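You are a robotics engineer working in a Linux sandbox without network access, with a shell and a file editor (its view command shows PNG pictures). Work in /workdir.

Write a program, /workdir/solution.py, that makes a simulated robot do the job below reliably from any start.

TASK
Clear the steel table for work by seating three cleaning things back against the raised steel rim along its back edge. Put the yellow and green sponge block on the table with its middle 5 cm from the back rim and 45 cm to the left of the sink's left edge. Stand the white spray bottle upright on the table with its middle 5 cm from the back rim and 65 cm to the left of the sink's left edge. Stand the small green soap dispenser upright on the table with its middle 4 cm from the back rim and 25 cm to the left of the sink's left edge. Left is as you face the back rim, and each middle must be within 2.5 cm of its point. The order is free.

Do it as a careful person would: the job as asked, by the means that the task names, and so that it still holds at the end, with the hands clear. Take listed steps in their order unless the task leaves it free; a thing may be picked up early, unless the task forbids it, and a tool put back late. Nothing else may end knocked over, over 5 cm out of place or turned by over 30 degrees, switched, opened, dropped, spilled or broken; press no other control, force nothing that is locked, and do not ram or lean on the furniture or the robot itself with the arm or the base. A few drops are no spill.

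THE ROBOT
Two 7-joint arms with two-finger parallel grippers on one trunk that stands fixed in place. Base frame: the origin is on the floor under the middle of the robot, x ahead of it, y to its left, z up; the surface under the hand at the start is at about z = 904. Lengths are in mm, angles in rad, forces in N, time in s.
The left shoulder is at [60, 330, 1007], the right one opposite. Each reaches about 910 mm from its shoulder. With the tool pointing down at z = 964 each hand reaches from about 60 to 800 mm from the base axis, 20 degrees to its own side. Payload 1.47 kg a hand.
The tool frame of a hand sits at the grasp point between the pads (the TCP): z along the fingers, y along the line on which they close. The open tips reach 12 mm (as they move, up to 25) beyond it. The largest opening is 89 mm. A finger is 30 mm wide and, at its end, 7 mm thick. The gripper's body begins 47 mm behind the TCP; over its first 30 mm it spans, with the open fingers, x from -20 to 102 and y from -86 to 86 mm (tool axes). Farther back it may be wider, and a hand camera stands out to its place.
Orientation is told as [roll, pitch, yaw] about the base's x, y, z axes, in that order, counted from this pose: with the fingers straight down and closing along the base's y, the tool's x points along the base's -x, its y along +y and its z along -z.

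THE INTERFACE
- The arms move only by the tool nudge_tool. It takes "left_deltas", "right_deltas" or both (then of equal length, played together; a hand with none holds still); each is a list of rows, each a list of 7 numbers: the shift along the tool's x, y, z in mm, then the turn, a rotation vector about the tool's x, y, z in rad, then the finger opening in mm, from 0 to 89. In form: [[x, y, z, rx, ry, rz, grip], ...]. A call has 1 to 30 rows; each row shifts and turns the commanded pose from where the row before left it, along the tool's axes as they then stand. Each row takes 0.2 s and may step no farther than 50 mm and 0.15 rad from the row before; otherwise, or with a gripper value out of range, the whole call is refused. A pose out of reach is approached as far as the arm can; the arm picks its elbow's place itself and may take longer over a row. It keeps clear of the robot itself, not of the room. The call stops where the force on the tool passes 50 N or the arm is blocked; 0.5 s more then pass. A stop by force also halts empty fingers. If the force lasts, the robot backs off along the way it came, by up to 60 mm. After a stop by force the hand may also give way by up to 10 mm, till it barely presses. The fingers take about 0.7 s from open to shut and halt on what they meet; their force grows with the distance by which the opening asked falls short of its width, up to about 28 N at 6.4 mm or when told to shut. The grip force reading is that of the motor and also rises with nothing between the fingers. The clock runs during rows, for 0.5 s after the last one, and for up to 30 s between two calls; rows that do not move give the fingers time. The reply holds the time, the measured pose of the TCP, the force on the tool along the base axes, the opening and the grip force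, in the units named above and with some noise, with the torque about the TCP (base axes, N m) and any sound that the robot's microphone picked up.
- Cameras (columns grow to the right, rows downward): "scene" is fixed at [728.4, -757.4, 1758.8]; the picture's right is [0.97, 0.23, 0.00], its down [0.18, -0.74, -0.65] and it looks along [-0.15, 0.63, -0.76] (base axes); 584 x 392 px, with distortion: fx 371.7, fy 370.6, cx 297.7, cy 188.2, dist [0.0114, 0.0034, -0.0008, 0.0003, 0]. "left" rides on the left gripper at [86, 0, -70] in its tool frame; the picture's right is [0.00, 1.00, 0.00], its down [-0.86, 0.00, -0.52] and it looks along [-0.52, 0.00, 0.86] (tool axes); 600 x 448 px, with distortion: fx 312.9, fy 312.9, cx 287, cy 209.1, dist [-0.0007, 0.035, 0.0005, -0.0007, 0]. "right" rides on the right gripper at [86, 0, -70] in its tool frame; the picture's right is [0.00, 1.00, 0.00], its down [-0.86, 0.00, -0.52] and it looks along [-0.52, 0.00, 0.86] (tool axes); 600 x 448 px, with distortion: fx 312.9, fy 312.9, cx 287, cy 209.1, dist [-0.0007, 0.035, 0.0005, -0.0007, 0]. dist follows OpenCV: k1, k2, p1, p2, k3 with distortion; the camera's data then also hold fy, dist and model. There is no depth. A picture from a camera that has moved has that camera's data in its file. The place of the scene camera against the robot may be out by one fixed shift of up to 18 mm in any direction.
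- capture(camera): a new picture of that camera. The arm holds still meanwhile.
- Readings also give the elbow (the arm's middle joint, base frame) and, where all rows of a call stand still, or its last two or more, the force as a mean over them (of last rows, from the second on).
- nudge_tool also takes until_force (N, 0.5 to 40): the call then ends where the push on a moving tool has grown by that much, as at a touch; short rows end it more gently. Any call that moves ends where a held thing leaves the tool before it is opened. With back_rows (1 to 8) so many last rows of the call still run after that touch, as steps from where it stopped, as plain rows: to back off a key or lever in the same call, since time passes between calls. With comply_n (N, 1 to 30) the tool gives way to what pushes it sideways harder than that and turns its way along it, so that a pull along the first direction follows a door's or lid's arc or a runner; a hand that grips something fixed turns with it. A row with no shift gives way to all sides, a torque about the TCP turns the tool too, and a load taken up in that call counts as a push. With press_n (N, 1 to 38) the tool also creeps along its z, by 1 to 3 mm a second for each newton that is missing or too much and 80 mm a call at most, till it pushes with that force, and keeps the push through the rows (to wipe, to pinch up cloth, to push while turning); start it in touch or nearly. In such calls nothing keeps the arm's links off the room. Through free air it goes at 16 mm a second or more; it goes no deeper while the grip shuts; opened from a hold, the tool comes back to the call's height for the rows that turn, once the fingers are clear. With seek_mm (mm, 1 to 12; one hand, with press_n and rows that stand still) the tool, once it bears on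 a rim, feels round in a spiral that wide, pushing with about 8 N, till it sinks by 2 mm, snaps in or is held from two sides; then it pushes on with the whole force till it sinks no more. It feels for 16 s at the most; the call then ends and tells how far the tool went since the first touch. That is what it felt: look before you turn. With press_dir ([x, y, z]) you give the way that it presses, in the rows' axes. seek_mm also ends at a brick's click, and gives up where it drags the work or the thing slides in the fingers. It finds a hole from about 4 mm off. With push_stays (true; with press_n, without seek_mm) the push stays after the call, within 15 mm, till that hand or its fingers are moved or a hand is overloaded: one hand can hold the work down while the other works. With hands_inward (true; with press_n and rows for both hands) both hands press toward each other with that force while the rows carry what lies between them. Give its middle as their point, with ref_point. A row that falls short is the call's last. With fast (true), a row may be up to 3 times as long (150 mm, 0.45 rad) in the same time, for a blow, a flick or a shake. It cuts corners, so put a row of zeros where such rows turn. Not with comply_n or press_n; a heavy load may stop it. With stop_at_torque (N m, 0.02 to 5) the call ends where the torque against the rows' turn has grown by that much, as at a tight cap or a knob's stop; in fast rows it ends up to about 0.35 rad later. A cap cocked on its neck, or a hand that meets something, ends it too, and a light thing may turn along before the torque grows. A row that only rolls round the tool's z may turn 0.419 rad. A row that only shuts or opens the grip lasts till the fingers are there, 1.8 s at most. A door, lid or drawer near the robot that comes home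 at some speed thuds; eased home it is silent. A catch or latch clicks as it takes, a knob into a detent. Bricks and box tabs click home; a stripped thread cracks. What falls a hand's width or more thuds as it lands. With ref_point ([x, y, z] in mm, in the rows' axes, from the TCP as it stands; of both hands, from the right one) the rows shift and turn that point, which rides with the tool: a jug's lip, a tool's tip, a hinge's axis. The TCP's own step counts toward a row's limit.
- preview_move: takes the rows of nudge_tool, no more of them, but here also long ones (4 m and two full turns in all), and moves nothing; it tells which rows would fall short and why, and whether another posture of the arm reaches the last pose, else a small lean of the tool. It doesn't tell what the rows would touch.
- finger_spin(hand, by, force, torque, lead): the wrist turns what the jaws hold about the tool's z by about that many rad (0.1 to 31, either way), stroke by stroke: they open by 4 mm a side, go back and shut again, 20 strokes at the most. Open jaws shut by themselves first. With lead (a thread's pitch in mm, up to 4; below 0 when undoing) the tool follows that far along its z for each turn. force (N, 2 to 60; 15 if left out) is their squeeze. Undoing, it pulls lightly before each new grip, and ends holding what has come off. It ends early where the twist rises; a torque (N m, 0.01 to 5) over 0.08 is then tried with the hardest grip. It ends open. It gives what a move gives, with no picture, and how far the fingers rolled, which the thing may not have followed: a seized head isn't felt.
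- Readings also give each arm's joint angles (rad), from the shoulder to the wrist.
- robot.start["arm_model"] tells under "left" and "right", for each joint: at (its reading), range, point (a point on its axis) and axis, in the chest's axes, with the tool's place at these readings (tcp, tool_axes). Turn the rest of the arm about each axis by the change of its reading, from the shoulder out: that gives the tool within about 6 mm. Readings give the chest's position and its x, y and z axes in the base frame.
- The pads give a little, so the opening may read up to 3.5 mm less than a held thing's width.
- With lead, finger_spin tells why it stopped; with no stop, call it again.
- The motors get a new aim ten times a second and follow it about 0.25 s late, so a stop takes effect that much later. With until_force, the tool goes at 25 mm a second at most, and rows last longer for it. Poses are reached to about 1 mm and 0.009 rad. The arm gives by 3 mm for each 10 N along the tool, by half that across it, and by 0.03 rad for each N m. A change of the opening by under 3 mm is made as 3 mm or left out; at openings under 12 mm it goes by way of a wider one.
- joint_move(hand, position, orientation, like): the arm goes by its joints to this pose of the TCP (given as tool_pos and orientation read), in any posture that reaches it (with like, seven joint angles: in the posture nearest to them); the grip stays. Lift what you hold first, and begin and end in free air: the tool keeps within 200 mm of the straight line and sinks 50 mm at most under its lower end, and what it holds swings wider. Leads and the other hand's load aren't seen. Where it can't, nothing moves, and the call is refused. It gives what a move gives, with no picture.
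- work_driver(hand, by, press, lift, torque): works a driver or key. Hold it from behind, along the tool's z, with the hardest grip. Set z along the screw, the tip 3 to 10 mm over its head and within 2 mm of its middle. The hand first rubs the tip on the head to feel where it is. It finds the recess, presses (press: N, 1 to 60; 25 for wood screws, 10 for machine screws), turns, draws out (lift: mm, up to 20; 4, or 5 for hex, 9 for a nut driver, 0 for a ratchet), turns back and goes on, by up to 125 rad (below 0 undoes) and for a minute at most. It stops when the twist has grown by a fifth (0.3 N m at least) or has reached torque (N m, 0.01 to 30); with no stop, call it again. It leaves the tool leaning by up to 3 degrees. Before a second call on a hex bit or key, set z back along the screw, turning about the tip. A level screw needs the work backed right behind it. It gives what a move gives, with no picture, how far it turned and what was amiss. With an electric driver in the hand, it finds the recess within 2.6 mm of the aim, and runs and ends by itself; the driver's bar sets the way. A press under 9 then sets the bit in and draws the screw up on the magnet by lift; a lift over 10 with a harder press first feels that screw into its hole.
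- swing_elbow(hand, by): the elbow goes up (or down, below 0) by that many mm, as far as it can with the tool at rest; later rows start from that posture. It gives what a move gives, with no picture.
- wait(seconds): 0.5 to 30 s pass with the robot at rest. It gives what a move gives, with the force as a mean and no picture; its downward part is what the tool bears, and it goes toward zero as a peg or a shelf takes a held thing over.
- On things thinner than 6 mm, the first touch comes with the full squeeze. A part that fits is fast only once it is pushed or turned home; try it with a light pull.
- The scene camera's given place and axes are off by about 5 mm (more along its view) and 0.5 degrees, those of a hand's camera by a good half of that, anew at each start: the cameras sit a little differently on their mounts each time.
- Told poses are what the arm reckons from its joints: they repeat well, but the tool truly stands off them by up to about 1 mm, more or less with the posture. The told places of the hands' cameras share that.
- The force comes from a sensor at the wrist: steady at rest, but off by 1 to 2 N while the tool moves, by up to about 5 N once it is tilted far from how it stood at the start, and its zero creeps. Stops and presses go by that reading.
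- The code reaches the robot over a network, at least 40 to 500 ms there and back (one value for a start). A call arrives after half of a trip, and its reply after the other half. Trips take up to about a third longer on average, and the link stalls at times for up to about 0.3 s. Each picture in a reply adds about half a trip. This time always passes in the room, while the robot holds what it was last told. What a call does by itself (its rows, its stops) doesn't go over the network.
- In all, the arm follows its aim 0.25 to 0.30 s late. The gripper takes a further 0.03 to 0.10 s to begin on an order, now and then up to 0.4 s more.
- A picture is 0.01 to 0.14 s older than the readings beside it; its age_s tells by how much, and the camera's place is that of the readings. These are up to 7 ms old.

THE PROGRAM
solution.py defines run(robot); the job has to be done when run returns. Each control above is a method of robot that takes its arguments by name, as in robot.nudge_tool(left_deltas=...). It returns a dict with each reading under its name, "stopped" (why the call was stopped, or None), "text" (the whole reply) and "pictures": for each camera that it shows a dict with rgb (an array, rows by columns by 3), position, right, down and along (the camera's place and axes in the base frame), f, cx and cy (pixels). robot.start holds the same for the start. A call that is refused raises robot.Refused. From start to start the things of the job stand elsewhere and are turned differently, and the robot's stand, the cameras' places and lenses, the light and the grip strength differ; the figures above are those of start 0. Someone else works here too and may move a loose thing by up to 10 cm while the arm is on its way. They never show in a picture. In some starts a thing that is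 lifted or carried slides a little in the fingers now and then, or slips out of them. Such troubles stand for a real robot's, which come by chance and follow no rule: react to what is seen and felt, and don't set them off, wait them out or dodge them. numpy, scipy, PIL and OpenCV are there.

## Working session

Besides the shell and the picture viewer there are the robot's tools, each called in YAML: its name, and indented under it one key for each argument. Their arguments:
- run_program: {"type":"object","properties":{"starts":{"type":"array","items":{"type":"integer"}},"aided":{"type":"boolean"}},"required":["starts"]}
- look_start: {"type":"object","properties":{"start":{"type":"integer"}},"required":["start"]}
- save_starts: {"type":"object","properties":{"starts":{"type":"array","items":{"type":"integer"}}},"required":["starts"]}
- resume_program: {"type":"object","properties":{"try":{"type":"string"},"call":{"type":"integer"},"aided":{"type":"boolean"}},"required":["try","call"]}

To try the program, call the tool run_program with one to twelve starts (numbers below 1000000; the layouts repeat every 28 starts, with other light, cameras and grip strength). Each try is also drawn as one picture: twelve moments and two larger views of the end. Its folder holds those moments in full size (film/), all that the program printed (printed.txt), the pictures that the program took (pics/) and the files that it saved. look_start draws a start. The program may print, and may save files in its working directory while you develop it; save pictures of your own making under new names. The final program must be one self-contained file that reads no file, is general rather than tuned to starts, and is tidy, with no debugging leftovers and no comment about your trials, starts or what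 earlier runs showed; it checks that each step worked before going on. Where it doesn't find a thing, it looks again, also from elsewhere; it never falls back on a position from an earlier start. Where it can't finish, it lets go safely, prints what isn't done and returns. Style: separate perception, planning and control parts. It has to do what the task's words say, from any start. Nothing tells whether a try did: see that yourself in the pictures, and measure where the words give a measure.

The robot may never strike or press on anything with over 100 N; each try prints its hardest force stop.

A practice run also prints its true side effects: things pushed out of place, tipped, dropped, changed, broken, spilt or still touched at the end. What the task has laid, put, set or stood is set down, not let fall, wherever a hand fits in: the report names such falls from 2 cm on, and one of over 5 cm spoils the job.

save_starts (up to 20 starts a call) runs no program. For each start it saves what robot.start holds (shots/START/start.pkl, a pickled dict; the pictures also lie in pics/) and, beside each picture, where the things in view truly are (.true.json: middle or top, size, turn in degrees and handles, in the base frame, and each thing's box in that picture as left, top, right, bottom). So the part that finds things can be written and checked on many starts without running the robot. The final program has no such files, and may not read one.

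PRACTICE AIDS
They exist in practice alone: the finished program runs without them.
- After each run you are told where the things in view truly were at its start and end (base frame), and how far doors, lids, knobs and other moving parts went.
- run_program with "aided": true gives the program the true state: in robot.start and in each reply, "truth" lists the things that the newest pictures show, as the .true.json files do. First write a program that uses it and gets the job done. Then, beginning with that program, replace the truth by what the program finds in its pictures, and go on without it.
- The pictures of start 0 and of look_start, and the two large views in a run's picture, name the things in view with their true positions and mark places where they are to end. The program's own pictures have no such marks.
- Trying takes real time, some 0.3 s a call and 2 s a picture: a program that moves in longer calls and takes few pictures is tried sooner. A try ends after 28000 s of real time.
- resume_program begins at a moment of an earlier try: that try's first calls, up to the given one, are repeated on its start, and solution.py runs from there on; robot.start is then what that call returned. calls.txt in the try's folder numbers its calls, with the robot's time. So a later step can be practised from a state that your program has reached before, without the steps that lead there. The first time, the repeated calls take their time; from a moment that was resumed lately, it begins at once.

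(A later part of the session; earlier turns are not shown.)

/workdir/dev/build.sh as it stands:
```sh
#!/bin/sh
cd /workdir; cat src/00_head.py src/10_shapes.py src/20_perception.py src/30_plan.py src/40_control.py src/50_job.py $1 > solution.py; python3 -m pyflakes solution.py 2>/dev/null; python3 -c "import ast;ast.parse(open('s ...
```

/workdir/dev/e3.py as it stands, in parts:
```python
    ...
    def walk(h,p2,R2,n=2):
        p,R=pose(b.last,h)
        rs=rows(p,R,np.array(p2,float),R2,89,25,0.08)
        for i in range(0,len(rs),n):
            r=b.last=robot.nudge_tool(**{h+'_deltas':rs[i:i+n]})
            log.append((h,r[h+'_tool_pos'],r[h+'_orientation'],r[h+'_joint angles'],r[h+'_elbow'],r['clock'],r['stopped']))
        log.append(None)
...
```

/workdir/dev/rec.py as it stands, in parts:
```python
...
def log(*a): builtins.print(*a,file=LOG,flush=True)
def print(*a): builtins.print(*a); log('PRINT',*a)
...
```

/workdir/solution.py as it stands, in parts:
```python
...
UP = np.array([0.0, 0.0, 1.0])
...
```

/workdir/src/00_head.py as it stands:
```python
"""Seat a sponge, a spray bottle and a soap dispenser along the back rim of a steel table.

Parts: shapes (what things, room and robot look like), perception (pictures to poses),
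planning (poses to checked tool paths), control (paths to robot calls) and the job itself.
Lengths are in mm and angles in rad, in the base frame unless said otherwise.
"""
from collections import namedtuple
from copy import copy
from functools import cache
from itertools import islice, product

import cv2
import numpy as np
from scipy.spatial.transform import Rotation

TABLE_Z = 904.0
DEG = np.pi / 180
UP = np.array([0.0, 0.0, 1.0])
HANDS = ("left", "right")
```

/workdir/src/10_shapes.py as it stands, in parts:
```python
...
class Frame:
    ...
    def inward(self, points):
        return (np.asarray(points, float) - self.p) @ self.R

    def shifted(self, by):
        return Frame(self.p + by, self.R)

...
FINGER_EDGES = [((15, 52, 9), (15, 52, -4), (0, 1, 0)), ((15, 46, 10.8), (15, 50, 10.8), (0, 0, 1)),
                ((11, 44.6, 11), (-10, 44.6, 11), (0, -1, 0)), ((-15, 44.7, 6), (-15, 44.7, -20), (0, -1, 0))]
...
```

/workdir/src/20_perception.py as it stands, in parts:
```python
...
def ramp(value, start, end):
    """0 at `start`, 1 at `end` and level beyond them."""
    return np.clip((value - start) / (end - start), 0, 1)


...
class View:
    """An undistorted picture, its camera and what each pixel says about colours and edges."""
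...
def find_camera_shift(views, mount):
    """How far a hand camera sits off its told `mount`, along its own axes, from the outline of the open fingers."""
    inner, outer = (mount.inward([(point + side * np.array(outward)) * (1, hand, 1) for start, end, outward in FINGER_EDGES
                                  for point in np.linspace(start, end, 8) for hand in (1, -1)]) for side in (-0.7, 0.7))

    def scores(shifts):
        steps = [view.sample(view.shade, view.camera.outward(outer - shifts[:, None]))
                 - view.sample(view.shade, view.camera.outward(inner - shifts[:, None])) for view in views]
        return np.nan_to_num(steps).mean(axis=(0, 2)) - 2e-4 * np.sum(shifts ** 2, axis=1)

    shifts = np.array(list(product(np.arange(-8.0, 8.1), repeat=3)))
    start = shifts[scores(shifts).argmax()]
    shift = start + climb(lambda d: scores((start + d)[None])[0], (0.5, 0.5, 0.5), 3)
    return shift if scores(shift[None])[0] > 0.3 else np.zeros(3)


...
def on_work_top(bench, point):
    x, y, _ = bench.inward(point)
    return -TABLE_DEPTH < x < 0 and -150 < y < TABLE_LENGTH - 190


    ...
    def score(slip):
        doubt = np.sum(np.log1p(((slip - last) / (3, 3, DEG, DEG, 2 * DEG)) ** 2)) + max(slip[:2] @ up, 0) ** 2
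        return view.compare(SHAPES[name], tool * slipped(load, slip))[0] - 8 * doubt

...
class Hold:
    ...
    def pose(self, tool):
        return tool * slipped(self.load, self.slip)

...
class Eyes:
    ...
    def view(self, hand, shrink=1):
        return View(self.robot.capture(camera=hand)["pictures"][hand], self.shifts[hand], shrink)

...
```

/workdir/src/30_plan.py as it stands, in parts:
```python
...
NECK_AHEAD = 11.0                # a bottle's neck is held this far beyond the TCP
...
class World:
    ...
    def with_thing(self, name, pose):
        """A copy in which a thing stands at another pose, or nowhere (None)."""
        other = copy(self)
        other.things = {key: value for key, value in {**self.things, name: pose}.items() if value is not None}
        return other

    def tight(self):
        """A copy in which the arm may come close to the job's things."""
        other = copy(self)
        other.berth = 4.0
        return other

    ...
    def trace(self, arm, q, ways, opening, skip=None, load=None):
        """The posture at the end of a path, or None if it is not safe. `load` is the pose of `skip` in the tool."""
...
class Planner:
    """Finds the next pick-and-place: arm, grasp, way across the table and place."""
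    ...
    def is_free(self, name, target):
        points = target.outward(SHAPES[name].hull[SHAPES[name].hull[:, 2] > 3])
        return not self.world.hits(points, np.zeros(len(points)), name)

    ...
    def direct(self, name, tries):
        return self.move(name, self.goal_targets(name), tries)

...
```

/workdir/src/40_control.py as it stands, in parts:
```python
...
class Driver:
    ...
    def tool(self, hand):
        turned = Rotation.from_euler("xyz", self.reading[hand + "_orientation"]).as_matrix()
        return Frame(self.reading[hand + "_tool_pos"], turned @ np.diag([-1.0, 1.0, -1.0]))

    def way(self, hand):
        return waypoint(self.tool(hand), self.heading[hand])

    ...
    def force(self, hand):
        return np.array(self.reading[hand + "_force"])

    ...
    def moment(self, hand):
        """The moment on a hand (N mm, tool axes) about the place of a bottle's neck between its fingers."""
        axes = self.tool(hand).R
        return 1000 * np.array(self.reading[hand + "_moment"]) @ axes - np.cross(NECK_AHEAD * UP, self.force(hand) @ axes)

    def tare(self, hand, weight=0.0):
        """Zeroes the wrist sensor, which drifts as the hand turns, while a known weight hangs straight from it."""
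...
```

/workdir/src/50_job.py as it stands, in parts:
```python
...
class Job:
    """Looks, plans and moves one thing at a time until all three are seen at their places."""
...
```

```bash
cd /workdir; python3 dev/ev.py 'runs/029*'; grep -n "PRINT" runs/029_start83/log.txt; n=$(grep -n "PRINT" runs/029_start83/log.txt | head -1 | cut -d: -f1); sed -n "$((n-32)),$((n+6))p" runs/029_start83/log.txt | grep -v "track\|shot" | cut -c1-170
```

```text
029_start71 spr 4 soa 1 spo 9 push [0.2, 0.4, 0.1] moves 3 reseat 0 [slide soa 8] maxtilt 1
029_start83 spr 4 soa 4 spo 9 push [1.1, 0.0, 0.1] moves 4 reseat 0 maxtilt 3
      PRINT Starting over with the soap dispenser: it slipped out of the fingers.
029_start84 spr 5 soa 2 spo 7 push [0.4, 0.4, 0.4] moves 3 reseat 0 maxtilt 1
029_start85 spr 9 soa 2 spo 10 push [0.1, 0.1, 0.1] moves 3 reseat 0 maxtilt 1
029_start86 spr 2 soa 2 spo 6 push [0.3, 0.4, 0.3, 0.1] moves 3 reseat 1 maxtilt 1
029_start89 spr 2 soa 3 spo 8 push [0.4, 0.4, 0.1, 0.1] moves 3 reseat 1 maxtilt 1
145:PRINT Starting over with the soap dispenser: it slipped out of the fingers.
    159.3 r [283.2, -484.2, 1154.6] F [0.9, 0.9, -0.3] M [0.04, 0.0, 0.1] g 66.0 0.1 ([314.0, -401.0, 972.0], -90.0, 0)
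    164.2 r [283.1, -483.5, 1064.1] F [1.0, 0.9, -0.4] M [0.05, 0.01, 0.12] g 66.0 0.1 ([314.0, -401.0, 972.0], -90.0, 0)
    167.5 r [297.1, -444.9, 1048.3] F [0.9, 0.9, -0.3] M [0.03, 0.01, 0.09] g 66.0 0.1 ([314.0, -401.0, 972.0], -90.0, 0)
    170.2 r [310.3, -410.2, 1034.4] F [0.8, 0.9, -0.5] M [0.06, -0.01, 0.09] g 66.0 0.2 ([314.0, -401.0, 972.0], -90.0, 0)
    171.6 r [310.2, -410.3, 1034.5] F [0.8, 1.0, -0.4] M [0.04, 0.0, 0.08] g 66.0 0.1 ([314.0, -401.0, 972.0], -90.0, 0)
    173.8 r [310.2, -410.4, 1034.6] F [1.0, 0.7, -0.2] M [0.04, 0.03, 0.1] g 30.8 28.4 ([314.0, -401.0, 973.0], -90.0, 0)
        slip [-2.7  3.6  0.   0.   0. ] true rel [-54.4   0.7  30.7] 0
    176.3 r [310.4, -410.2, 1060.4] F [1.0, 1.1, -3.1] M [0.0, 0.02, 0.09] g 30.8 27.4 ([314.0, -401.0, 999.0], -89.0, 1)
        slip [-2.7  3.6  0.   0.   0. ] true rel [-54.1  -0.1  30.6] 1
    178.2 r [310.4, -410.2, 1060.3] F [0.9, 1.1, -3.1] M [0.01, 0.02, 0.09] g 30.8 27.6 ([314.0, -401.0, 998.0], -89.0, 1)
    182.2 r [378.7, -391.2, 1061.4] F [0.5, 0.8, -0.3] M [0.05, 0.01, 0.09] g 31.2 0.1 ([380.0, -372.0, 973.0], -90.0, 3) stopped in row 12 (right hand): the force on the
    183.3 r [378.7, -391.2, 1061.4] F [0.5, 1.0, 0.2] M [0.07, 0.05, 0.11] g 24.8 27.8 ([383.0, -371.0, 973.0], -95.0, 2)
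    185.8 r [378.6, -391.2, 1061.3] F [0.8, 0.9, -0.3] M [0.04, 0.02, 0.08] g 56.4 0.1 ([380.0, -371.0, 972.0], -95.0, 0)
    190.1 r [349.5, -465.7, 1088.8] F [1.0, 0.9, -0.2] M [0.04, 0.03, 0.1] g 56.4 0.0 ([380.0, -371.0, 972.0], -95.0, 0)
LET_GO cpu 0 bench [-0.9  5. ] 0.0 | spr [2.8 3.1] 0 miss 1 | soa [-0.7  0.2] -1 miss 419 | spo [1.5 1.2] 0 miss 538 litter [[710.0, 337.0, 35.0, 30.0], [400.0, 369.0, 30
PRINT Starting over with the soap dispenser: it slipped out of the fingers.
    192.6 r [348.8, -465.9, 1244.9] F [0.8, 1.0, -0.3] M [0.05, 0.0, 0.07] g 56.4 0.0 ([380.0, -371.0, 972.0], -95.0, 0)
    196.4 r [400.9, -297.9, 1414.4] F [-0.5, 0.4, 0.6] M [0.0, 0.03, 0.02] g 56.4 0.1 ([380.0, -371.0, 972.0], -95.0, 0)
    198.1 r [400.9, -298.0, 1414.5] F [-0.6, 0.5, 0.5] M [-0.01, 0.01, 0.01] g 88.8 0.1 ([380.0, -371.0, 972.0], -95.0, 0)
    199.0 r [399.7, -297.5, 1413.7] F [-0.7, 0.7, 0.5] M [-0.03, 0.0, -0.01] g 88.8 0.1 ([380.0, -371.0, 972.0], -95.0, 0)
```

View /workdir/runs/029_start85/film.png

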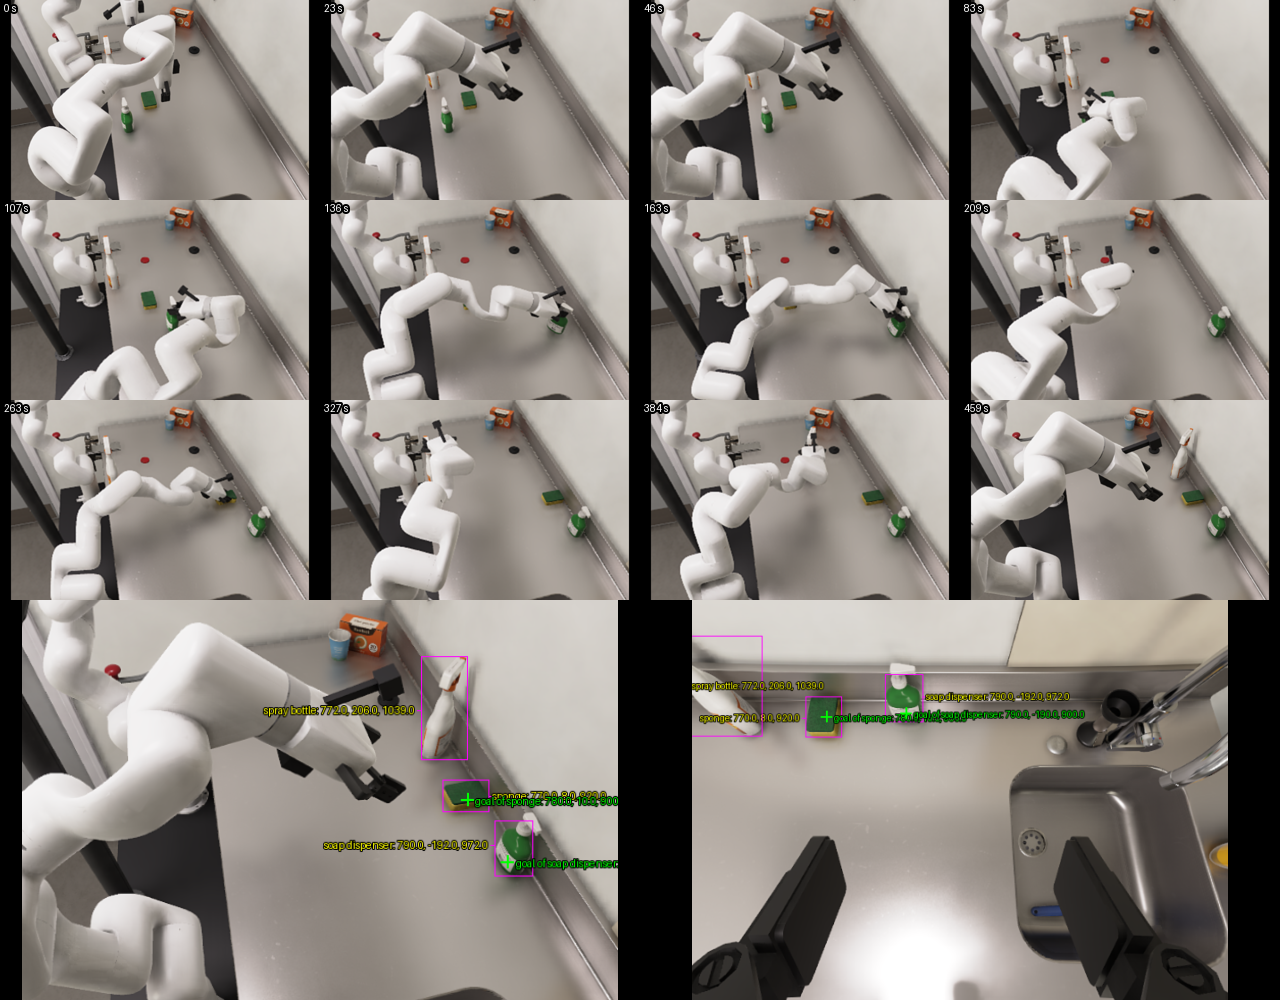

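```bash
cd /workdir; grep -h "TRUTH CHANGE" runs/0[12]*/log.txt 2>/dev/null | awk '{print $3,$4}' | sort | uniq -c | sort -rn | head; grep -l "has been moved" runs/*/printed.txt | head; cat > dev/fake_move.py <<'E'


FAKED=set(); BLIND=[0]
_plan_move=plan_move
def plan_move(world,pending):
    move=_plan_move(world,pending)
    if move is None or move.name in FAKED: return move
    name=move.name; FAKED.add(name); rng=np.random.default_rng(int(abs(world.things[name].p[0])*100)); true=world.things[name]
    for _ in range(12):
        a=rng.uniform(0,2*np.pi); d=rng.uniform(25,100)
        fake=true.shifted((d*np.cos(a),d*np.sin(a),0))
        if not on_work_top(world.bench,fake.p) or not Planner(world).is_free(name,fake): continue
        m=Planner(world.with_thing(name,fake)).direct(name,10)
        # the real thing must not stand in the arm's way before the stand-off
        if m is None or world.tight().trace(m.arm,world.postures[m.arm.hand],m.reach,m.grasp.opening) is None: continue
        world.things[name]=fake; BLIND[0]=int(rng.integers(3)); builtins.print('FAKE',name,(fake.p-true.p).round(),'blind',BLIND[0]); log('FAKE',name,(fake.p-true.p).round(),'blind',BLIND[0])
        return m
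    return move
_approach=Job.approach
_watch=Job.watch
def approach(self,move):
    self.goal=move.reach[-1]; self.mv=move
    try: return _approach(self,move)
    finally: BLIND[0]=0
def watch(self,view,names):
    if BLIND[0]==2 or BLIND[0]==1 and np.linalg.norm(self.driver.way(self.mv.arm.hand)[:3]-self.goal[:3])>10:
        return {n:self.world.things[n] for n in names}
    return _watch(self,view,names)
Job.approach=approach; Job.watch=watch
E
cat dev/rec.py dev/fake_move.py > /tmp/x.py; dev/build.sh /tmp/x.py
```

```text
     71 spray bottle
     26 soap dispenser
runs/015_start0/printed.txt
runs/016_start34/printed.txt
1676 solution.py
```

run_program:
  starts: [1,4,9,13,18,22]
  aided: true

```text
start 1: the program ran to its end; ended at 561 s after 303 calls; force stops 0; side effects: none; picture: runs/030_start1/film.png
truly, at the start (base frame, mm): sponge middle [355.0, 91.0, 920.0]; steel table top top [490.0, 30.0, 904.0], turned -90.0 degrees; spray bottle middle [202.0, 271.0, 1039.0], turned -90.0 degrees; soap dispenser middle [233.0, -33.0, 972.0], turned -90.0 degrees; soap dispenser pump middle [233.0, -23.0, 1062.0], slid to -0.0 (shut 0.0, open 13.0); red jar lid middle [398.0, 418.0, 907.0], turned -90.0 degrees
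truly, at the end (base frame, mm): sponge middle [775.0, 15.0, 920.0]; steel table top top [490.0, 30.0, 904.0], turned -90.0 degrees; spray bottle middle [782.0, 213.0, 1039.0], turned -122.0 degrees; soap dispenser middle [791.0, -185.0, 972.0], turned 101.0 degrees
truly, parts that move: soap dispenser pump slides from 0 (shut) to 13 (open) mm: -0 at the start, -0 to -0 on the way, -0 at the end; spray bottle trigger turns from 0 (shut) to 20 (open) degrees: -0 at the start, -0 to -0 on the way, -0 at the end; tap spout turns from 0 (shut) to 140 (open) degrees: 0 at the start, 0 to 0 on the way, 0 at the end; silver drive wheel turns from 0 (shut) to 360 (open) degrees: 0 at the start, 0 to 0 on the way, 0 at the end; can opener head slides from 0 (shut) to 100 (open) mm: -0 at the start, -0 to -0 on the way, -0 at the end; can opener crank turns from 0 (shut) to 360 (open) degrees: 0 at the start, 0 to 0 on the way, 0 at the end
FAKE soap dispenser [-15. -21.   0.] blind 0
Starting over with the soap dispenser: the soap dispenser has been moved.
FAKE sponge [37. 11.  0.] blind 1
Starting over with the sponge: the sponge has been moved.
FAKE spray bottle [  2. -46.   0.] blind 2
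Starting over with the spray bottle: the fingers missed it.

start 4: the program ran to its end; ended at 377 s after 203 calls; force stops 0; side effects: none; picture: runs/030_start4/film.png
truly, at the start (base frame, mm): sponge middle [542.0, 3.0, 920.0]; steel table top top [540.0, -20.0, 904.0], turned -90.0 degrees; spray bottle middle [722.0, 152.0, 1039.0], turned -90.0 degrees; soap dispenser middle [627.0, -228.0, 972.0], turned -90.0 degrees; soap dispenser pump middle [627.0, -218.0, 1062.0], slid to -0.0 (shut 0.0, open 13.0); red jar lid middle [621.0, 300.0, 907.0], turned -90.0 degrees
truly, at the end (base frame, mm): sponge middle [822.0, -42.0, 920.0]; steel table top top [540.0, -20.0, 904.0], turned -90.0 degrees; spray bottle middle [829.0, 158.0, 1039.0], turned -90.0 degrees; soap dispenser middle [838.0, -244.0, 972.0], turned -88.0 degrees
truly, parts that move: soap dispenser pump slides from 0 (shut) to 13 (open) mm: -0 at the start, -0 to -0 on the way, -0 at the end; spray bottle trigger turns from 0 (shut) to 20 (open) degrees: -0 at the start, -0 to -0 on the way, -0 at the end; tap spout turns from 0 (shut) to 140 (open) degrees: 0 at the start, 0 to 0 on the way, 0 at the end
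FAKE spray bottle [-16. -37.   0.] blind 2
Starting over with the spray bottle: the spray bottle has been moved.
FAKE soap dispenser [-36.  34.   0.] blind 1
Starting over with the soap dispenser: the soap dispenser has been moved.
FAKE sponge [ -5. -84.   0.] blind 2
Starting over with the sponge: the sponge has been moved.

start 9: the program ran to its end; ended at 581 s after 286 calls; force stops 0; side effects: none; picture: runs/030_start9/film.png
truly, at the start (base frame, mm): sponge middle [216.0, -155.0, 920.0]; steel table top top [490.0, 30.0, 904.0], turned -90.0 degrees; spray bottle middle [248.0, 177.0, 1039.0], turned -90.0 degrees; soap dispenser middle [462.0, -251.0, 972.0], turned -90.0 degrees; soap dispenser pump middle [462.0, -241.0, 1062.0], slid to -0.0 (shut 0.0, open 13.0); spray bottle trigger middle [248.0, 214.0, 1129.0], turned to -0.0 degrees (shut 0.0, open 20.0); red jar lid middle [398.0, 307.0, 907.0], turned -90.0 degrees
truly, at the end (base frame, mm): sponge middle [775.0, 15.0, 920.0]; steel table top top [490.0, 30.0, 904.0], turned -90.0 degrees; spray bottle middle [778.0, 213.0, 1039.0], turned -120.0 degrees; soap dispenser middle [792.0, -188.0, 972.0], turned -99.0 degrees
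truly, parts that move: soap dispenser pump slides from 0 (shut) to 13 (open) mm: -0 at the start, -0 to -0 on the way, -0 at the end; spray bottle trigger turns from 0 (shut) to 20 (open) degrees: -0 at the start, -0 to -0 on the way, -0 at the end; tap spout turns from 0 (shut) to 140 (open) degrees: 0 at the start, 0 to 0 on the way, 0 at the end; tap lever turns from 0 (shut) to 42 (open) degrees: 0 at the start, 0 to 0 on the way, 0 at the end; tap temperature knob turns from 0 (shut) to 90 (open) degrees: -0 at the start, -0 to -0 on the way, -0 at the end
FAKE soap dispenser [ 24. -90.   0.] blind 2
Starting over with the soap dispenser: the soap dispenser has been moved.
FAKE sponge [ 30. -66.   0.] blind 2
Starting over with the sponge: the sponge has been moved.
FAKE spray bottle [43. 70.  0.] blind 2
Starting over with the spray bottle: left arm: stopped in row 6 (left hand): the force on the tool changed by as much as was asked; the commanded pose now lies on the row's line, as far along as the tool got.

start 13: the program ran to its end; ended at 551 s after 266 calls; force stops 0; side effects: none; picture: runs/030_start13/film.png
truly, at the start (base frame, mm): sponge middle [442.0, -45.0, 920.0]; steel table top top [540.0, 80.0, 904.0], turned -90.0 degrees; spray bottle middle [532.0, 379.0, 1039.0], turned -90.0 degrees; soap dispenser middle [532.0, -298.0, 972.0], turned -90.0 degrees; soap dispenser pump middle [532.0, -288.0, 1062.0], slid to -0.0 (shut 0.0, open 13.0); spray bottle trigger middle [532.0, 416.0, 1129.0], turned to -0.0 degrees (shut 0.0, open 20.0); red jar lid middle [448.0, 327.0, 907.0], turned -90.0 degrees
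truly, at the end (base frame, mm): sponge middle [824.0, 63.0, 920.0]; steel table top top [540.0, 80.0, 904.0], turned -90.0 degrees; spray bottle middle [830.0, 262.0, 1039.0], turned -88.0 degrees; soap dispenser middle [840.0, -141.0, 972.0], turned -86.0 degrees
truly, parts that move: soap dispenser pump slides from 0 (shut) to 13 (open) mm: -0 at the start, -0 to -0 on the way, -0 at the end; spray bottle trigger turns from 0 (shut) to 20 (open) degrees: -0 at the start, -0 to -0 on the way, -0 at the end; tap spout turns from 0 (shut) to 140 (open) degrees: 0 at the start, 0 to 0 on the way, 0 at the end; tap lever turns from 0 (shut) to 42 (open) degrees: 0 at the start, 0 to 0 on the way, 0 at the end; tap temperature knob turns from 0 (shut) to 90 (open) degrees: -0 at the start, -0 to -0 on the way, -0 at the end
FAKE spray bottle [ 56. -67.   0.] blind 1
Starting over with the spray bottle: the spray bottle has been moved.
Starting over with the spray bottle: it slipped out of the fingers.
FAKE soap dispenser [29. 38.  0.] blind 2
Starting over with the soap dispenser: the soap dispenser has been moved.
FAKE sponge [-53.  -3.   0.] blind 1
Starting over with the sponge: the sponge has been moved.

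start 18: the program ran to its end; ended at 437 s after 208 calls; force stops 0; side effects: none; picture: runs/030_start18/film.png
truly, at the start (base frame, mm): sponge middle [442.0, -176.0, 920.0]; steel table top top [540.0, -70.0, 904.0], turned -90.0 degrees; spray bottle middle [396.0, 73.0, 1039.0], turned -90.0 degrees; soap dispenser middle [592.0, -298.0, 972.0], turned -90.0 degrees; spray bottle trigger middle [396.0, 109.0, 1129.0], turned to -0.0 degrees (shut 0.0, open 20.0); soap dispenser pump middle [592.0, -288.0, 1062.0], slid to -0.0 (shut 0.0, open 13.0); red jar lid middle [384.0, 250.0, 907.0], turned -90.0 degrees
truly, at the end (base frame, mm): sponge middle [822.0, -91.0, 920.0]; steel table top top [540.0, -70.0, 904.0], turned -90.0 degrees; spray bottle middle [832.0, 109.0, 1039.0], turned -110.0 degrees; soap dispenser middle [840.0, -289.0, 972.0], turned -88.0 degrees
truly, parts that move: spray bottle trigger turns from 0 (shut) to 20 (open) degrees: -0 at the start, -0 to -0 on the way, -0 at the end; soap dispenser pump slides from 0 (shut) to 13 (open) mm: -0 at the start, -0 to -0 on the way, -0 at the end; tap spout turns from 0 (shut) to 140 (open) degrees: 0 at the start, 0 to 0 on the way, 0 at the end
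FAKE spray bottle [-46.  37.   0.] blind 0
Starting over with the spray bottle: the spray bottle has been moved.
FAKE soap dispenser [-28. -39.   0.] blind 0
Starting over with the soap dispenser: the soap dispenser has been moved.
FAKE sponge [-65.  66.   0.] blind 0
Starting over with the sponge: the sponge has been moved.

start 22: the program ran to its end; ended at 458 s after 242 calls; force stops 0; side effects: none; picture: runs/030_start22/film.png
truly, at the start (base frame, mm): sponge middle [428.0, -172.0, 920.0]; steel table top top [590.0, -70.0, 904.0], turned -90.0 degrees; spray bottle middle [493.0, 76.0, 1039.0], turned -90.0 degrees; soap dispenser middle [522.0, -216.0, 972.0], turned -90.0 degrees; spray bottle trigger middle [493.0, 113.0, 1129.0], turned to -0.0 degrees (shut 0.0, open 20.0); soap dispenser pump middle [522.0, -206.0, 1062.0], slid to -0.0 (shut 0.0, open 13.0); red jar lid middle [304.0, 250.0, 907.0], turned -90.0 degrees
truly, at the end (base frame, mm): sponge middle [873.0, -87.0, 920.0]; steel table top top [590.0, -70.0, 904.0], turned -90.0 degrees; spray bottle middle [882.0, 111.0, 1039.0], turned -110.0 degrees; soap dispenser middle [890.0, -288.0, 972.0], turned -119.0 degrees
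truly, parts that move: spray bottle trigger turns from 0 (shut) to 20 (open) degrees: -0 at the start, -0 to -0 on the way, -0 at the end; soap dispenser pump slides from 0 (shut) to 13 (open) mm: -0 at the start, -0 to -0 on the way, -0 at the end
FAKE spray bottle [41. 13.  0.] blind 2
Starting over with the spray bottle: the spray bottle has been moved.
FAKE soap dispenser [-10. -25.   0.] blind 2
Starting over with the soap dispenser: the soap dispenser has been moved.
FAKE sponge [ 6. 37.  0.] blind 1
Starting over with the sponge: the sponge has been moved.
```

```bash
cd /workdir; python3 dev/ev.py 'runs/030*' | grep -v "has been moved"; for p in "1 missed" "9 stopped" "13 slipped"; do set -- $p; echo "== $1"; f=runs/030_start$1/log.txt; n=$(grep -n "PRINT.*$2" $f | head -1 | cut -d: -f1); sed -n "$((n-22)),$((n))p" $f | grep -v "shot" | sed 's/ M \[[^]]*\]//' | cut -c1-150; done; grep -B3 "has been moved" runs/015_start0/log.txt runs/016_start34/log.txt | cut -c1-200
```

```text
030_start1 spr 4 soa 5 spo 7 push [0.2, 0.2, 0.3] moves 6 reseat 0 maxtilt 1
      PRINT Starting over with the spray bottle: the fingers missed it.
030_start13 spr 2 soa 1 spo 7 push [1.3, 0.3, 0.3, 0.1] moves 7 reseat 0 [slide soa 5] maxtilt 15
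      PRINT Starting over with the spray bottle: it slipped out of the fingers.
030_start18 spr 2 soa 1 spo 8 push [0.3, 0.1, 0.6] moves 6 reseat 0 maxtilt 1
030_start22 spr 2 soa 2 spo 8 push [0.3, 0.1, 0.2] moves 6 reseat 0 maxtilt 1
030_start4 spr 2 soa 4 spo 8 push [0.1, 0.4, 0.1] moves 6 reseat 0 maxtilt 0
030_start9 spr 4 soa 3 spo 7 push [0.2, 0.2, 0.2] moves 6 reseat 0 maxtilt 1
      PRINT Starting over with the spray bottle: left arm: stopped in row 6 (left hand): the force on the tool changed by as much as was asked; the commanded pose now
== 1
    371.0 r [163.4, 139.5, 1242.3] F [0.5, -0.3, 1.6] g 66.0 0.0 ([202.0, 271.0, 1039.0], -90.0, 0)
    374.3 r [161.1, 139.0, 1179.7] F [0.5, -0.3, 1.4] g 66.0 0.1 ([202.0, 271.0, 1039.0], -90.0, 0)
    377.7 r [161.8, 139.2, 1115.6] F [0.7, -0.1, 1.6] g 66.0 0.0 ([202.0, 271.0, 1039.0], -90.0, 0)
    380.5 r [182.3, 177.4, 1108.3] F [0.4, -0.3, 1.6] g 66.0 0.0 ([202.0, 271.0, 1039.0], -90.0, 0)
        track spr None
    383.6 r [200.6, 212.9, 1100.5] F [0.1, -0.6, 1.6] g 66.0 0.2 ([202.0, 271.0, 1039.0], -90.0, 0)
        track spr None
    385.1 r [200.7, 212.7, 1100.3] F [0.3, -0.3, 1.4] g 66.0 0.1 ([202.0, 271.0, 1039.0], -90.0, 0)
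    387.3 r [200.8, 212.7, 1100.6] F [0.2, -0.6, 1.6] g 0.0 18.5 ([202.0, 271.0, 1039.0], -90.0, 0)
    388.4 r [200.8, 212.7, 1100.6] F [0.3, -0.5, 1.5] g 0.0 18.5 ([202.0, 271.0, 1039.0], -90.0, 0)
    391.6 r [200.8, 212.7, 1100.6] F [0.3, -0.3, 1.5] g 56.1 0.1 ([202.0, 271.0, 1039.0], -90.0, 0)
    395.8 r [160.6, 139.0, 1115.3] F [0.6, -0.3, 1.7] g 56.1 0.0 ([202.0, 271.0, 1039.0], -90.0, 0)
        track spr [0.9 4.9] 0
    397.3 r [160.4, 139.2, 1115.3] F [0.4, -0.3, 1.5] g 56.1 0.1 ([202.0, 271.0, 1039.0], -90.0, 0)
        slip None true rel [-50.4 -26.8 147.2] 0
LET_GO cpu 1 bench [2.1 5. ] 0.0 | spr [  4.  -45.3] 1 miss 576 | soa [0.6 1.3] -1 miss 1 | spo [0.6 0.8] 1 miss 7 litter [[401.0, 419.0, 30.0, 8.0], 
PRINT Starting over with the spray bottle: the fingers missed it.
== 9
LET_GO cpu 0 bench [1.6 5. ] 0.0 | spr [ 0.1 -1. ] 0 miss 535 | soa [-0.1  2.3] -1 miss 1 | spo [0.3 2.3] 0 miss 7 litter [[712.0, 435.0, 36.0, 30.0],
    356.0 r [654.3, -18.2, 1243.9] F [0.9, 0.1, -0.4] g 88.9 0.0 ([775.0, 15.0, 920.0], None, None)
    359.6 r [399.2, -296.1, 1413.4] F [0.4, 0.3, -0.9] g 88.9 0.1 ([775.0, 15.0, 920.0], None, None)
    360.7 r [400.1, -297.5, 1414.5] F [0.5, 0.2, -0.7] g 88.9 0.1 ([775.0, 15.0, 920.0], None, None)
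        track spr [3.  1.3] 1
        track soa [2.5 1.1] -2
        track spo [6.8 0.5] -1
SURVEY cpu 0 bench [1.6 5. ] 0.0 | spr [ 0.1 -1. ] 0 miss 535 | soa [-0.1  2.3] -1 miss 1 | spo [0.3 2.3] 0 miss 7 litter [[712.0, 435.0, 36.0, 30.0],
FAKE spray bottle [43. 70.  0.] blind 2
MOVE spray bottle left seat [ 285.6  233.5 1100.9] [60.  0. 80.] place [ 774.   203.3 1100.9] [50.  0. 80.] miss 0
    371.7 l [540.3, 165.3, 1274.3] F [0.0, -0.1, -0.2] g 66.0 0.1 ([248.0, 177.0, 1039.0], -90.0, 0)
    375.2 l [243.7, 162.0, 1243.1] F [0.2, 0.0, -0.2] g 66.0 0.1 ([248.0, 177.0, 1039.0], -90.0, 0)
    379.1 l [243.4, 160.6, 1180.0] F [-0.1, -0.3, -0.3] g 66.0 0.1 ([248.0, 177.0, 1039.0], -90.0, 0)
    383.0 l [243.9, 160.7, 1115.4] F [0.2, 0.1, -0.3] g 66.0 0.1 ([248.0, 177.0, 1039.0], -90.0, 0)
    385.8 l [255.4, 179.6, 1112.3] F [-0.6, -1.7, 0.7] g 66.0 0.0 ([250.0, 179.0, 1039.0], -90.0, 1) stopped in row 6 (left hand): the force on the to
    387.5 l [244.0, 161.9, 1114.3] F [0.0, -0.2, -0.8] g 66.0 0.1 ([248.0, 177.0, 1039.0], -90.0, 0)
PRINT Starting over with the spray bottle: left arm: stopped in row 6 (left hand): the force on the tool changed by as much as was asked; the commande
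== 13
SET_DOWN
    140.9 l [632.5, 318.9, 1127.7] F [-1.3, -1.5, -0.3] g 34.8 28.0 ([638.0, 306.0, 1048.0], -86.0, 15)
    142.2 l [632.2, 318.0, 1144.0] F [-0.6, -1.8, -6.3] g 35.1 27.6 ([638.0, 305.0, 1065.0], -86.0, 15)
    143.6 l [632.0, 318.5, 1143.8] F [-1.4, -1.6, -6.2] g 34.8 28.3 ([638.0, 306.0, 1064.0], -86.0, 15)
    145.0 l [632.0, 318.5, 1143.8] F [-1.4, -1.6, -6.2] g 34.8 28.1 ([638.0, 306.0, 1064.0], -86.0, 15)
   SWING [  2.4 -49.9   0. ]
    146.4 l [632.0, 318.5, 1143.8] F [-1.4, -1.7, -6.1] g 35.1 28.1 ([638.0, 306.0, 1064.0], -86.0, 15)
    151.6 l [632.5, 318.4, 1124.4] F [-1.0, -1.5, -2.9] g 34.8 28.2 ([638.0, 305.0, 1045.0], -86.0, 15) stopped in row 21 (left hand): the force on th
    153.9 l [631.8, 318.3, 1124.0] F [-1.3, -2.2, -1.2] g 41.6 0.1 ([639.0, 304.0, 1045.0], -85.0, 14)
    159.8 l [634.7, 267.7, 1102.3] F [-1.3, -3.1, 2.3] g 41.2 0.1 ([639.0, 271.0, 1039.0], -85.0, 1)
    161.9 l [634.7, 267.2, 1102.0] F [-0.7, -2.8, 1.5] g 56.0 0.0 ([635.0, 273.0, 1040.0], -85.0, 2)
   give_way [ 0.7 -1.1  7.6]
    163.3 l [634.7, 267.2, 1102.0] F [-0.7, -2.8, 1.4] g 56.0 0.1 ([635.0, 273.0, 1040.0], -85.0, 2)
    164.8 l [637.9, 262.5, 1101.9] F [-0.7, -2.8, 1.3] g 56.0 0.0 ([638.0, 270.0, 1039.0], -85.0, 1)
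    166.2 l [637.8, 262.5, 1101.9] F [-0.7, -2.7, 1.5] g 56.0 0.0 ([638.0, 270.0, 1039.0], -85.0, 1)
    167.8 l [642.1, 257.7, 1101.9] F [-1.3, -1.6, 1.5] g 56.0 0.0 ([639.0, 269.0, 1039.0], -85.0, 0)
    169.1 l [642.0, 257.9, 1101.8] F [-1.5, -1.5, 1.5] g 56.0 0.0 ([639.0, 269.0, 1039.0], -85.0, 0)
    171.5 l [642.0, 257.9, 1101.8] F [-1.4, -1.6, 1.6] g 56.0 0.0 ([639.0, 269.0, 1039.0], -85.0, 0)
    176.0 l [582.8, 198.0, 1116.5] F [-1.3, -1.7, 1.7] g 56.0 0.0 ([639.0, 269.0, 1039.0], -85.0, 0)
        track spr [ 0.6 -1. ] -0
LET_GO cpu 0 bench [0.6 2.2] 0.0 | spr [ 0.6 -1. ] -0 miss 191 | soa [0.7 2. ] 2 miss 346 | spo [-1.6  1.5] 0 miss 404 litter [[446.0, 326.0, 30.0, 8.
PRINT Starting over with the spray bottle: it slipped out of the fingers.
runs/015_start0/log.txt-      shot 42 right approach
runs/015_start0/log.txt-        track spo [-1.8  0.3] 0
runs/015_start0/log.txt-        track soa [-51.2  21.2] -74
runs/015_start0/log.txt:PRINT Starting over with the sponge: the soap dispenser has been moved.
--
runs/015_start0/log.txt-        track spo [0.1 1.9] 1
runs/015_start0/log.txt-        track soa [0.3 2.9] -0
runs/015_start0/log.txt-        track spr [ -2.8 -22.6] 32
runs/015_start0/log.txt:PRINT Starting over with the sponge: the spray bottle has been moved.
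--
runs/016_start34/log.txt-      shot 57 left let_go
runs/016_start34/log.txt-        track spo [ 0.6 -1. ] 0
runs/016_start34/log.txt-LET_GO cpu 0 bench [-0.2  2.2] 0.0 | spr [0.7 1.3] -2 miss 1 | soa [-23.6 197.5] 5 miss 198 | spo [ 0.6 -1. ] 0 miss 50 litter [[705.0, 628.0, 37.0, 30.0], [464.0, 557.0, 25.0
runs/016_start34/log.txt:PRINT Starting over with the sponge: the soap dispenser has been moved.
```

```bash
cd /workdir; python3 - <<'E'
import re,glob
parts=[open(f).read().strip('\n') for f in sorted(glob.glob('src/*.py'))]
for f,p in zip(sorted(glob.glob('src/*.py')),parts):
    open(f,'w').write(p+'\n' if f.endswith('00_head.py') else '\n\n'+p+'\n')
E
dev/build.sh; python3 - <<'E'
import ast,re,collections
s=open('/workdir/solution.py').read(); t=ast.parse(s)
words=collections.Counter(re.findall(r'[A-Za-z_]\w*',s))
for n in ast.walk(t):
    if isinstance(n,(ast.FunctionDef,ast.ClassDef)) and words[n.name]<2: print('unused',n.name)
    if isinstance(n,ast.Name) and isinstance(n.ctx,ast.Store) and words[n.id]<2: print('unused var',n.id)
    if isinstance(n,ast.Attribute) and isinstance(n.ctx,ast.Store) and words[n.attr]<2: print('unused attr',n.attr)
    if isinstance(n,ast.FunctionDef):
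        used={x.id for x in ast.walk(n) if isinstance(x,ast.Name) and isinstance(x.ctx,ast.Load)}
        for a in n.args.args:
            if a.arg not in used and a.arg!='self': print('unused arg',n.name,a.arg)
        for x in ast.walk(n):
            if isinstance(x,ast.Name) and isinstance(x.ctx,ast.Store) and x.id not in used and x.id!='_': print('unused local',n.name,x.id)
print('long lines',[(i+1,len(l)) for i,l in enumerate(s.split('\n')) if len(l)>120])
print(re.findall(r'\n{4,}',s))
E
grep -n "open(\|truth\|pickle\|start [0-9]\|trial\|print(" solution.py
```

```text
1557 solution.py
unused __mul__
unused lowest
long lines [(267, 121), (365, 123), (401, 122), (605, 125), (988, 121), (1149, 122)]
[]
352:                for trial in (best + step, best - step):
353:                    value = score(trial)
355:                        best, top = trial, value
791:    def has_room_to_open(self, way, name):
1299:                print(f"Not done: the {name} was not found standing on the table.")
1301:                print(f"Not done: the {name} is {self.world.miss(name):.0f} mm from its place.")
1394:            print(f"Starting over with the {move.name}: {trouble}.")
1537:            wide = move.name == SPONGE and (again or self.world.has_room_to_open(here, SPONGE))
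1556:        print(f"Giving up: {trouble}.")
```

```bash
cd /workdir; for n in 267 365 401 605 988 1149; do sed -n "${n}p" solution.py; done; grep -n -B2 -A3 "def lowest" src/10_shapes.py
```

```text
            return ramp(hue, low - 5, low + 5) * ramp(hue, high + 5, high - 5) * ramp(strength, 0.7 * least, 1.3 * least)
    inner, outer = (mount.inward([(point + side * np.array(outward)) * (1, hand, 1) for start, end, outward in FINGER_EDGES
        return sum(cv2.remap(slope, cells, None, cv2.INTER_LINEAR) @ part for slope, part in zip(slopes, (normals @ R).T))
        self.shifts[hand] = find_camera_shift([View(self.robot.start["pictures"][hand]), self.view(hand)], self.mounts[hand])
        """Ways from seat to place, each with the drop that it must allow: low round things, and last over low things."""
        return 1000 * np.array(self.reading[hand + "_moment"]) @ axes - np.cross(NECK_AHEAD * UP, self.force(hand) @ axes)
116-        self.middle = np.array([(self.solid.low[0] + self.solid.high[0]) / 2, 0, self.solid.high[2] / 2])
117-
118:    def lowest(self, pose):
119-        return pose.outward(self.hull)[:, 2].min()
120-
121-
```

```bash
cd /workdir; cp -r src dev/src_before_tidy; python3 - <<'E'
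def rep(p,a,b):
    s=open(p).read(); assert s.count(a)==1,(p,a); open(p,'w').write(s.replace(a,b))
rep('src/10_shapes.py','''
    def lowest(self, pose):
        return pose.outward(self.hull)[:, 2].min()
''','')
P='src/20_perception.py'
rep(P,'''            return ramp(hue, low - 5, low + 5) * ramp(hue, high + 5, high - 5) * ramp(strength, 0.7 * least, 1.3 * least)
''','''            in_range = ramp(hue, low - 5, low + 5) * ramp(hue, high + 5, high - 5)
            return in_range * ramp(strength, 0.7 * least, 1.3 * least)
''')
rep(P,'''    inner, outer = (mount.inward([(point + side * np.array(outward)) * (1, hand, 1) for start, end, outward in FINGER_EDGES
                                  for point in np.linspace(start, end, 8) for hand in (1, -1)]) for side in (-0.7, 0.7))

''','''    def beside_edges(distance):
        return mount.inward([(point + distance * np.array(outward)) * (1, finger, 1)
                             for start, end, outward in FINGER_EDGES
                             for point in np.linspace(start, end, 8) for finger in (1, -1)])

''')
rep(P,'''    shifts = np.array(list(product(np.arange(-8.0, 8.1), repeat=3)))
''','''    inner, outer = beside_edges(-0.7), beside_edges(0.7)
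    shifts = np.array(list(product(np.arange(-8.0, 8.1), repeat=3)))
''')
rep(P,'''        return sum(cv2.remap(slope, cells, None, cv2.INTER_LINEAR) @ part for slope, part in zip(slopes, (normals @ R).T))
''','''        return sum(cv2.remap(slope, cells, None, cv2.INTER_LINEAR) @ part
                   for slope, part in zip(slopes, (normals @ R).T))
''')
rep(P,'''        self.shifts[hand] = find_camera_shift([View(self.robot.start["pictures"][hand]), self.view(hand)], self.mounts[hand])
''','''        views = [View(self.robot.start["pictures"][hand]), self.view(hand)]
        self.shifts[hand] = find_camera_shift(views, self.mounts[hand])
''')
rep(P,'''                for trial in (best + step, best - step):
                    value = score(trial)
                    if value > top:
                        best, top = trial, value
''','''                for candidate in (best + step, best - step):
                    value = score(candidate)
                    if value > top:
                        best, top = candidate, value
''')
rep('src/30_plan.py','''"""Ways from seat to place, each with the drop that it must allow: low round things, and last over low things."""''',
 '''"""Ways from seat to place, each with the drop that it must allow: round things first, then over low ones."""''')
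rep('src/40_control.py','''        axes = self.tool(hand).R
        return 1000 * np.array(self.reading[hand + "_moment"]) @ axes - np.cross(NECK_AHEAD * UP, self.force(hand) @ axes)
''','''        axes = self.tool(hand).R
        about_tcp = 1000 * np.array(self.reading[hand + "_moment"]) @ axes
        return about_tcp - np.cross(NECK_AHEAD * UP, self.force(hand) @ axes)
''')
E
dev/build.sh; awk 'length>120' solution.py; OMP_NUM_THREADS=1 python3 -c "import runpy; runpy.run_path('solution.py'); print('loads')"; md5sum solution.py
```

```text
1561 solution.py
loads
4303d2f0b4f661f6029b2c682e993771  solution.py
```

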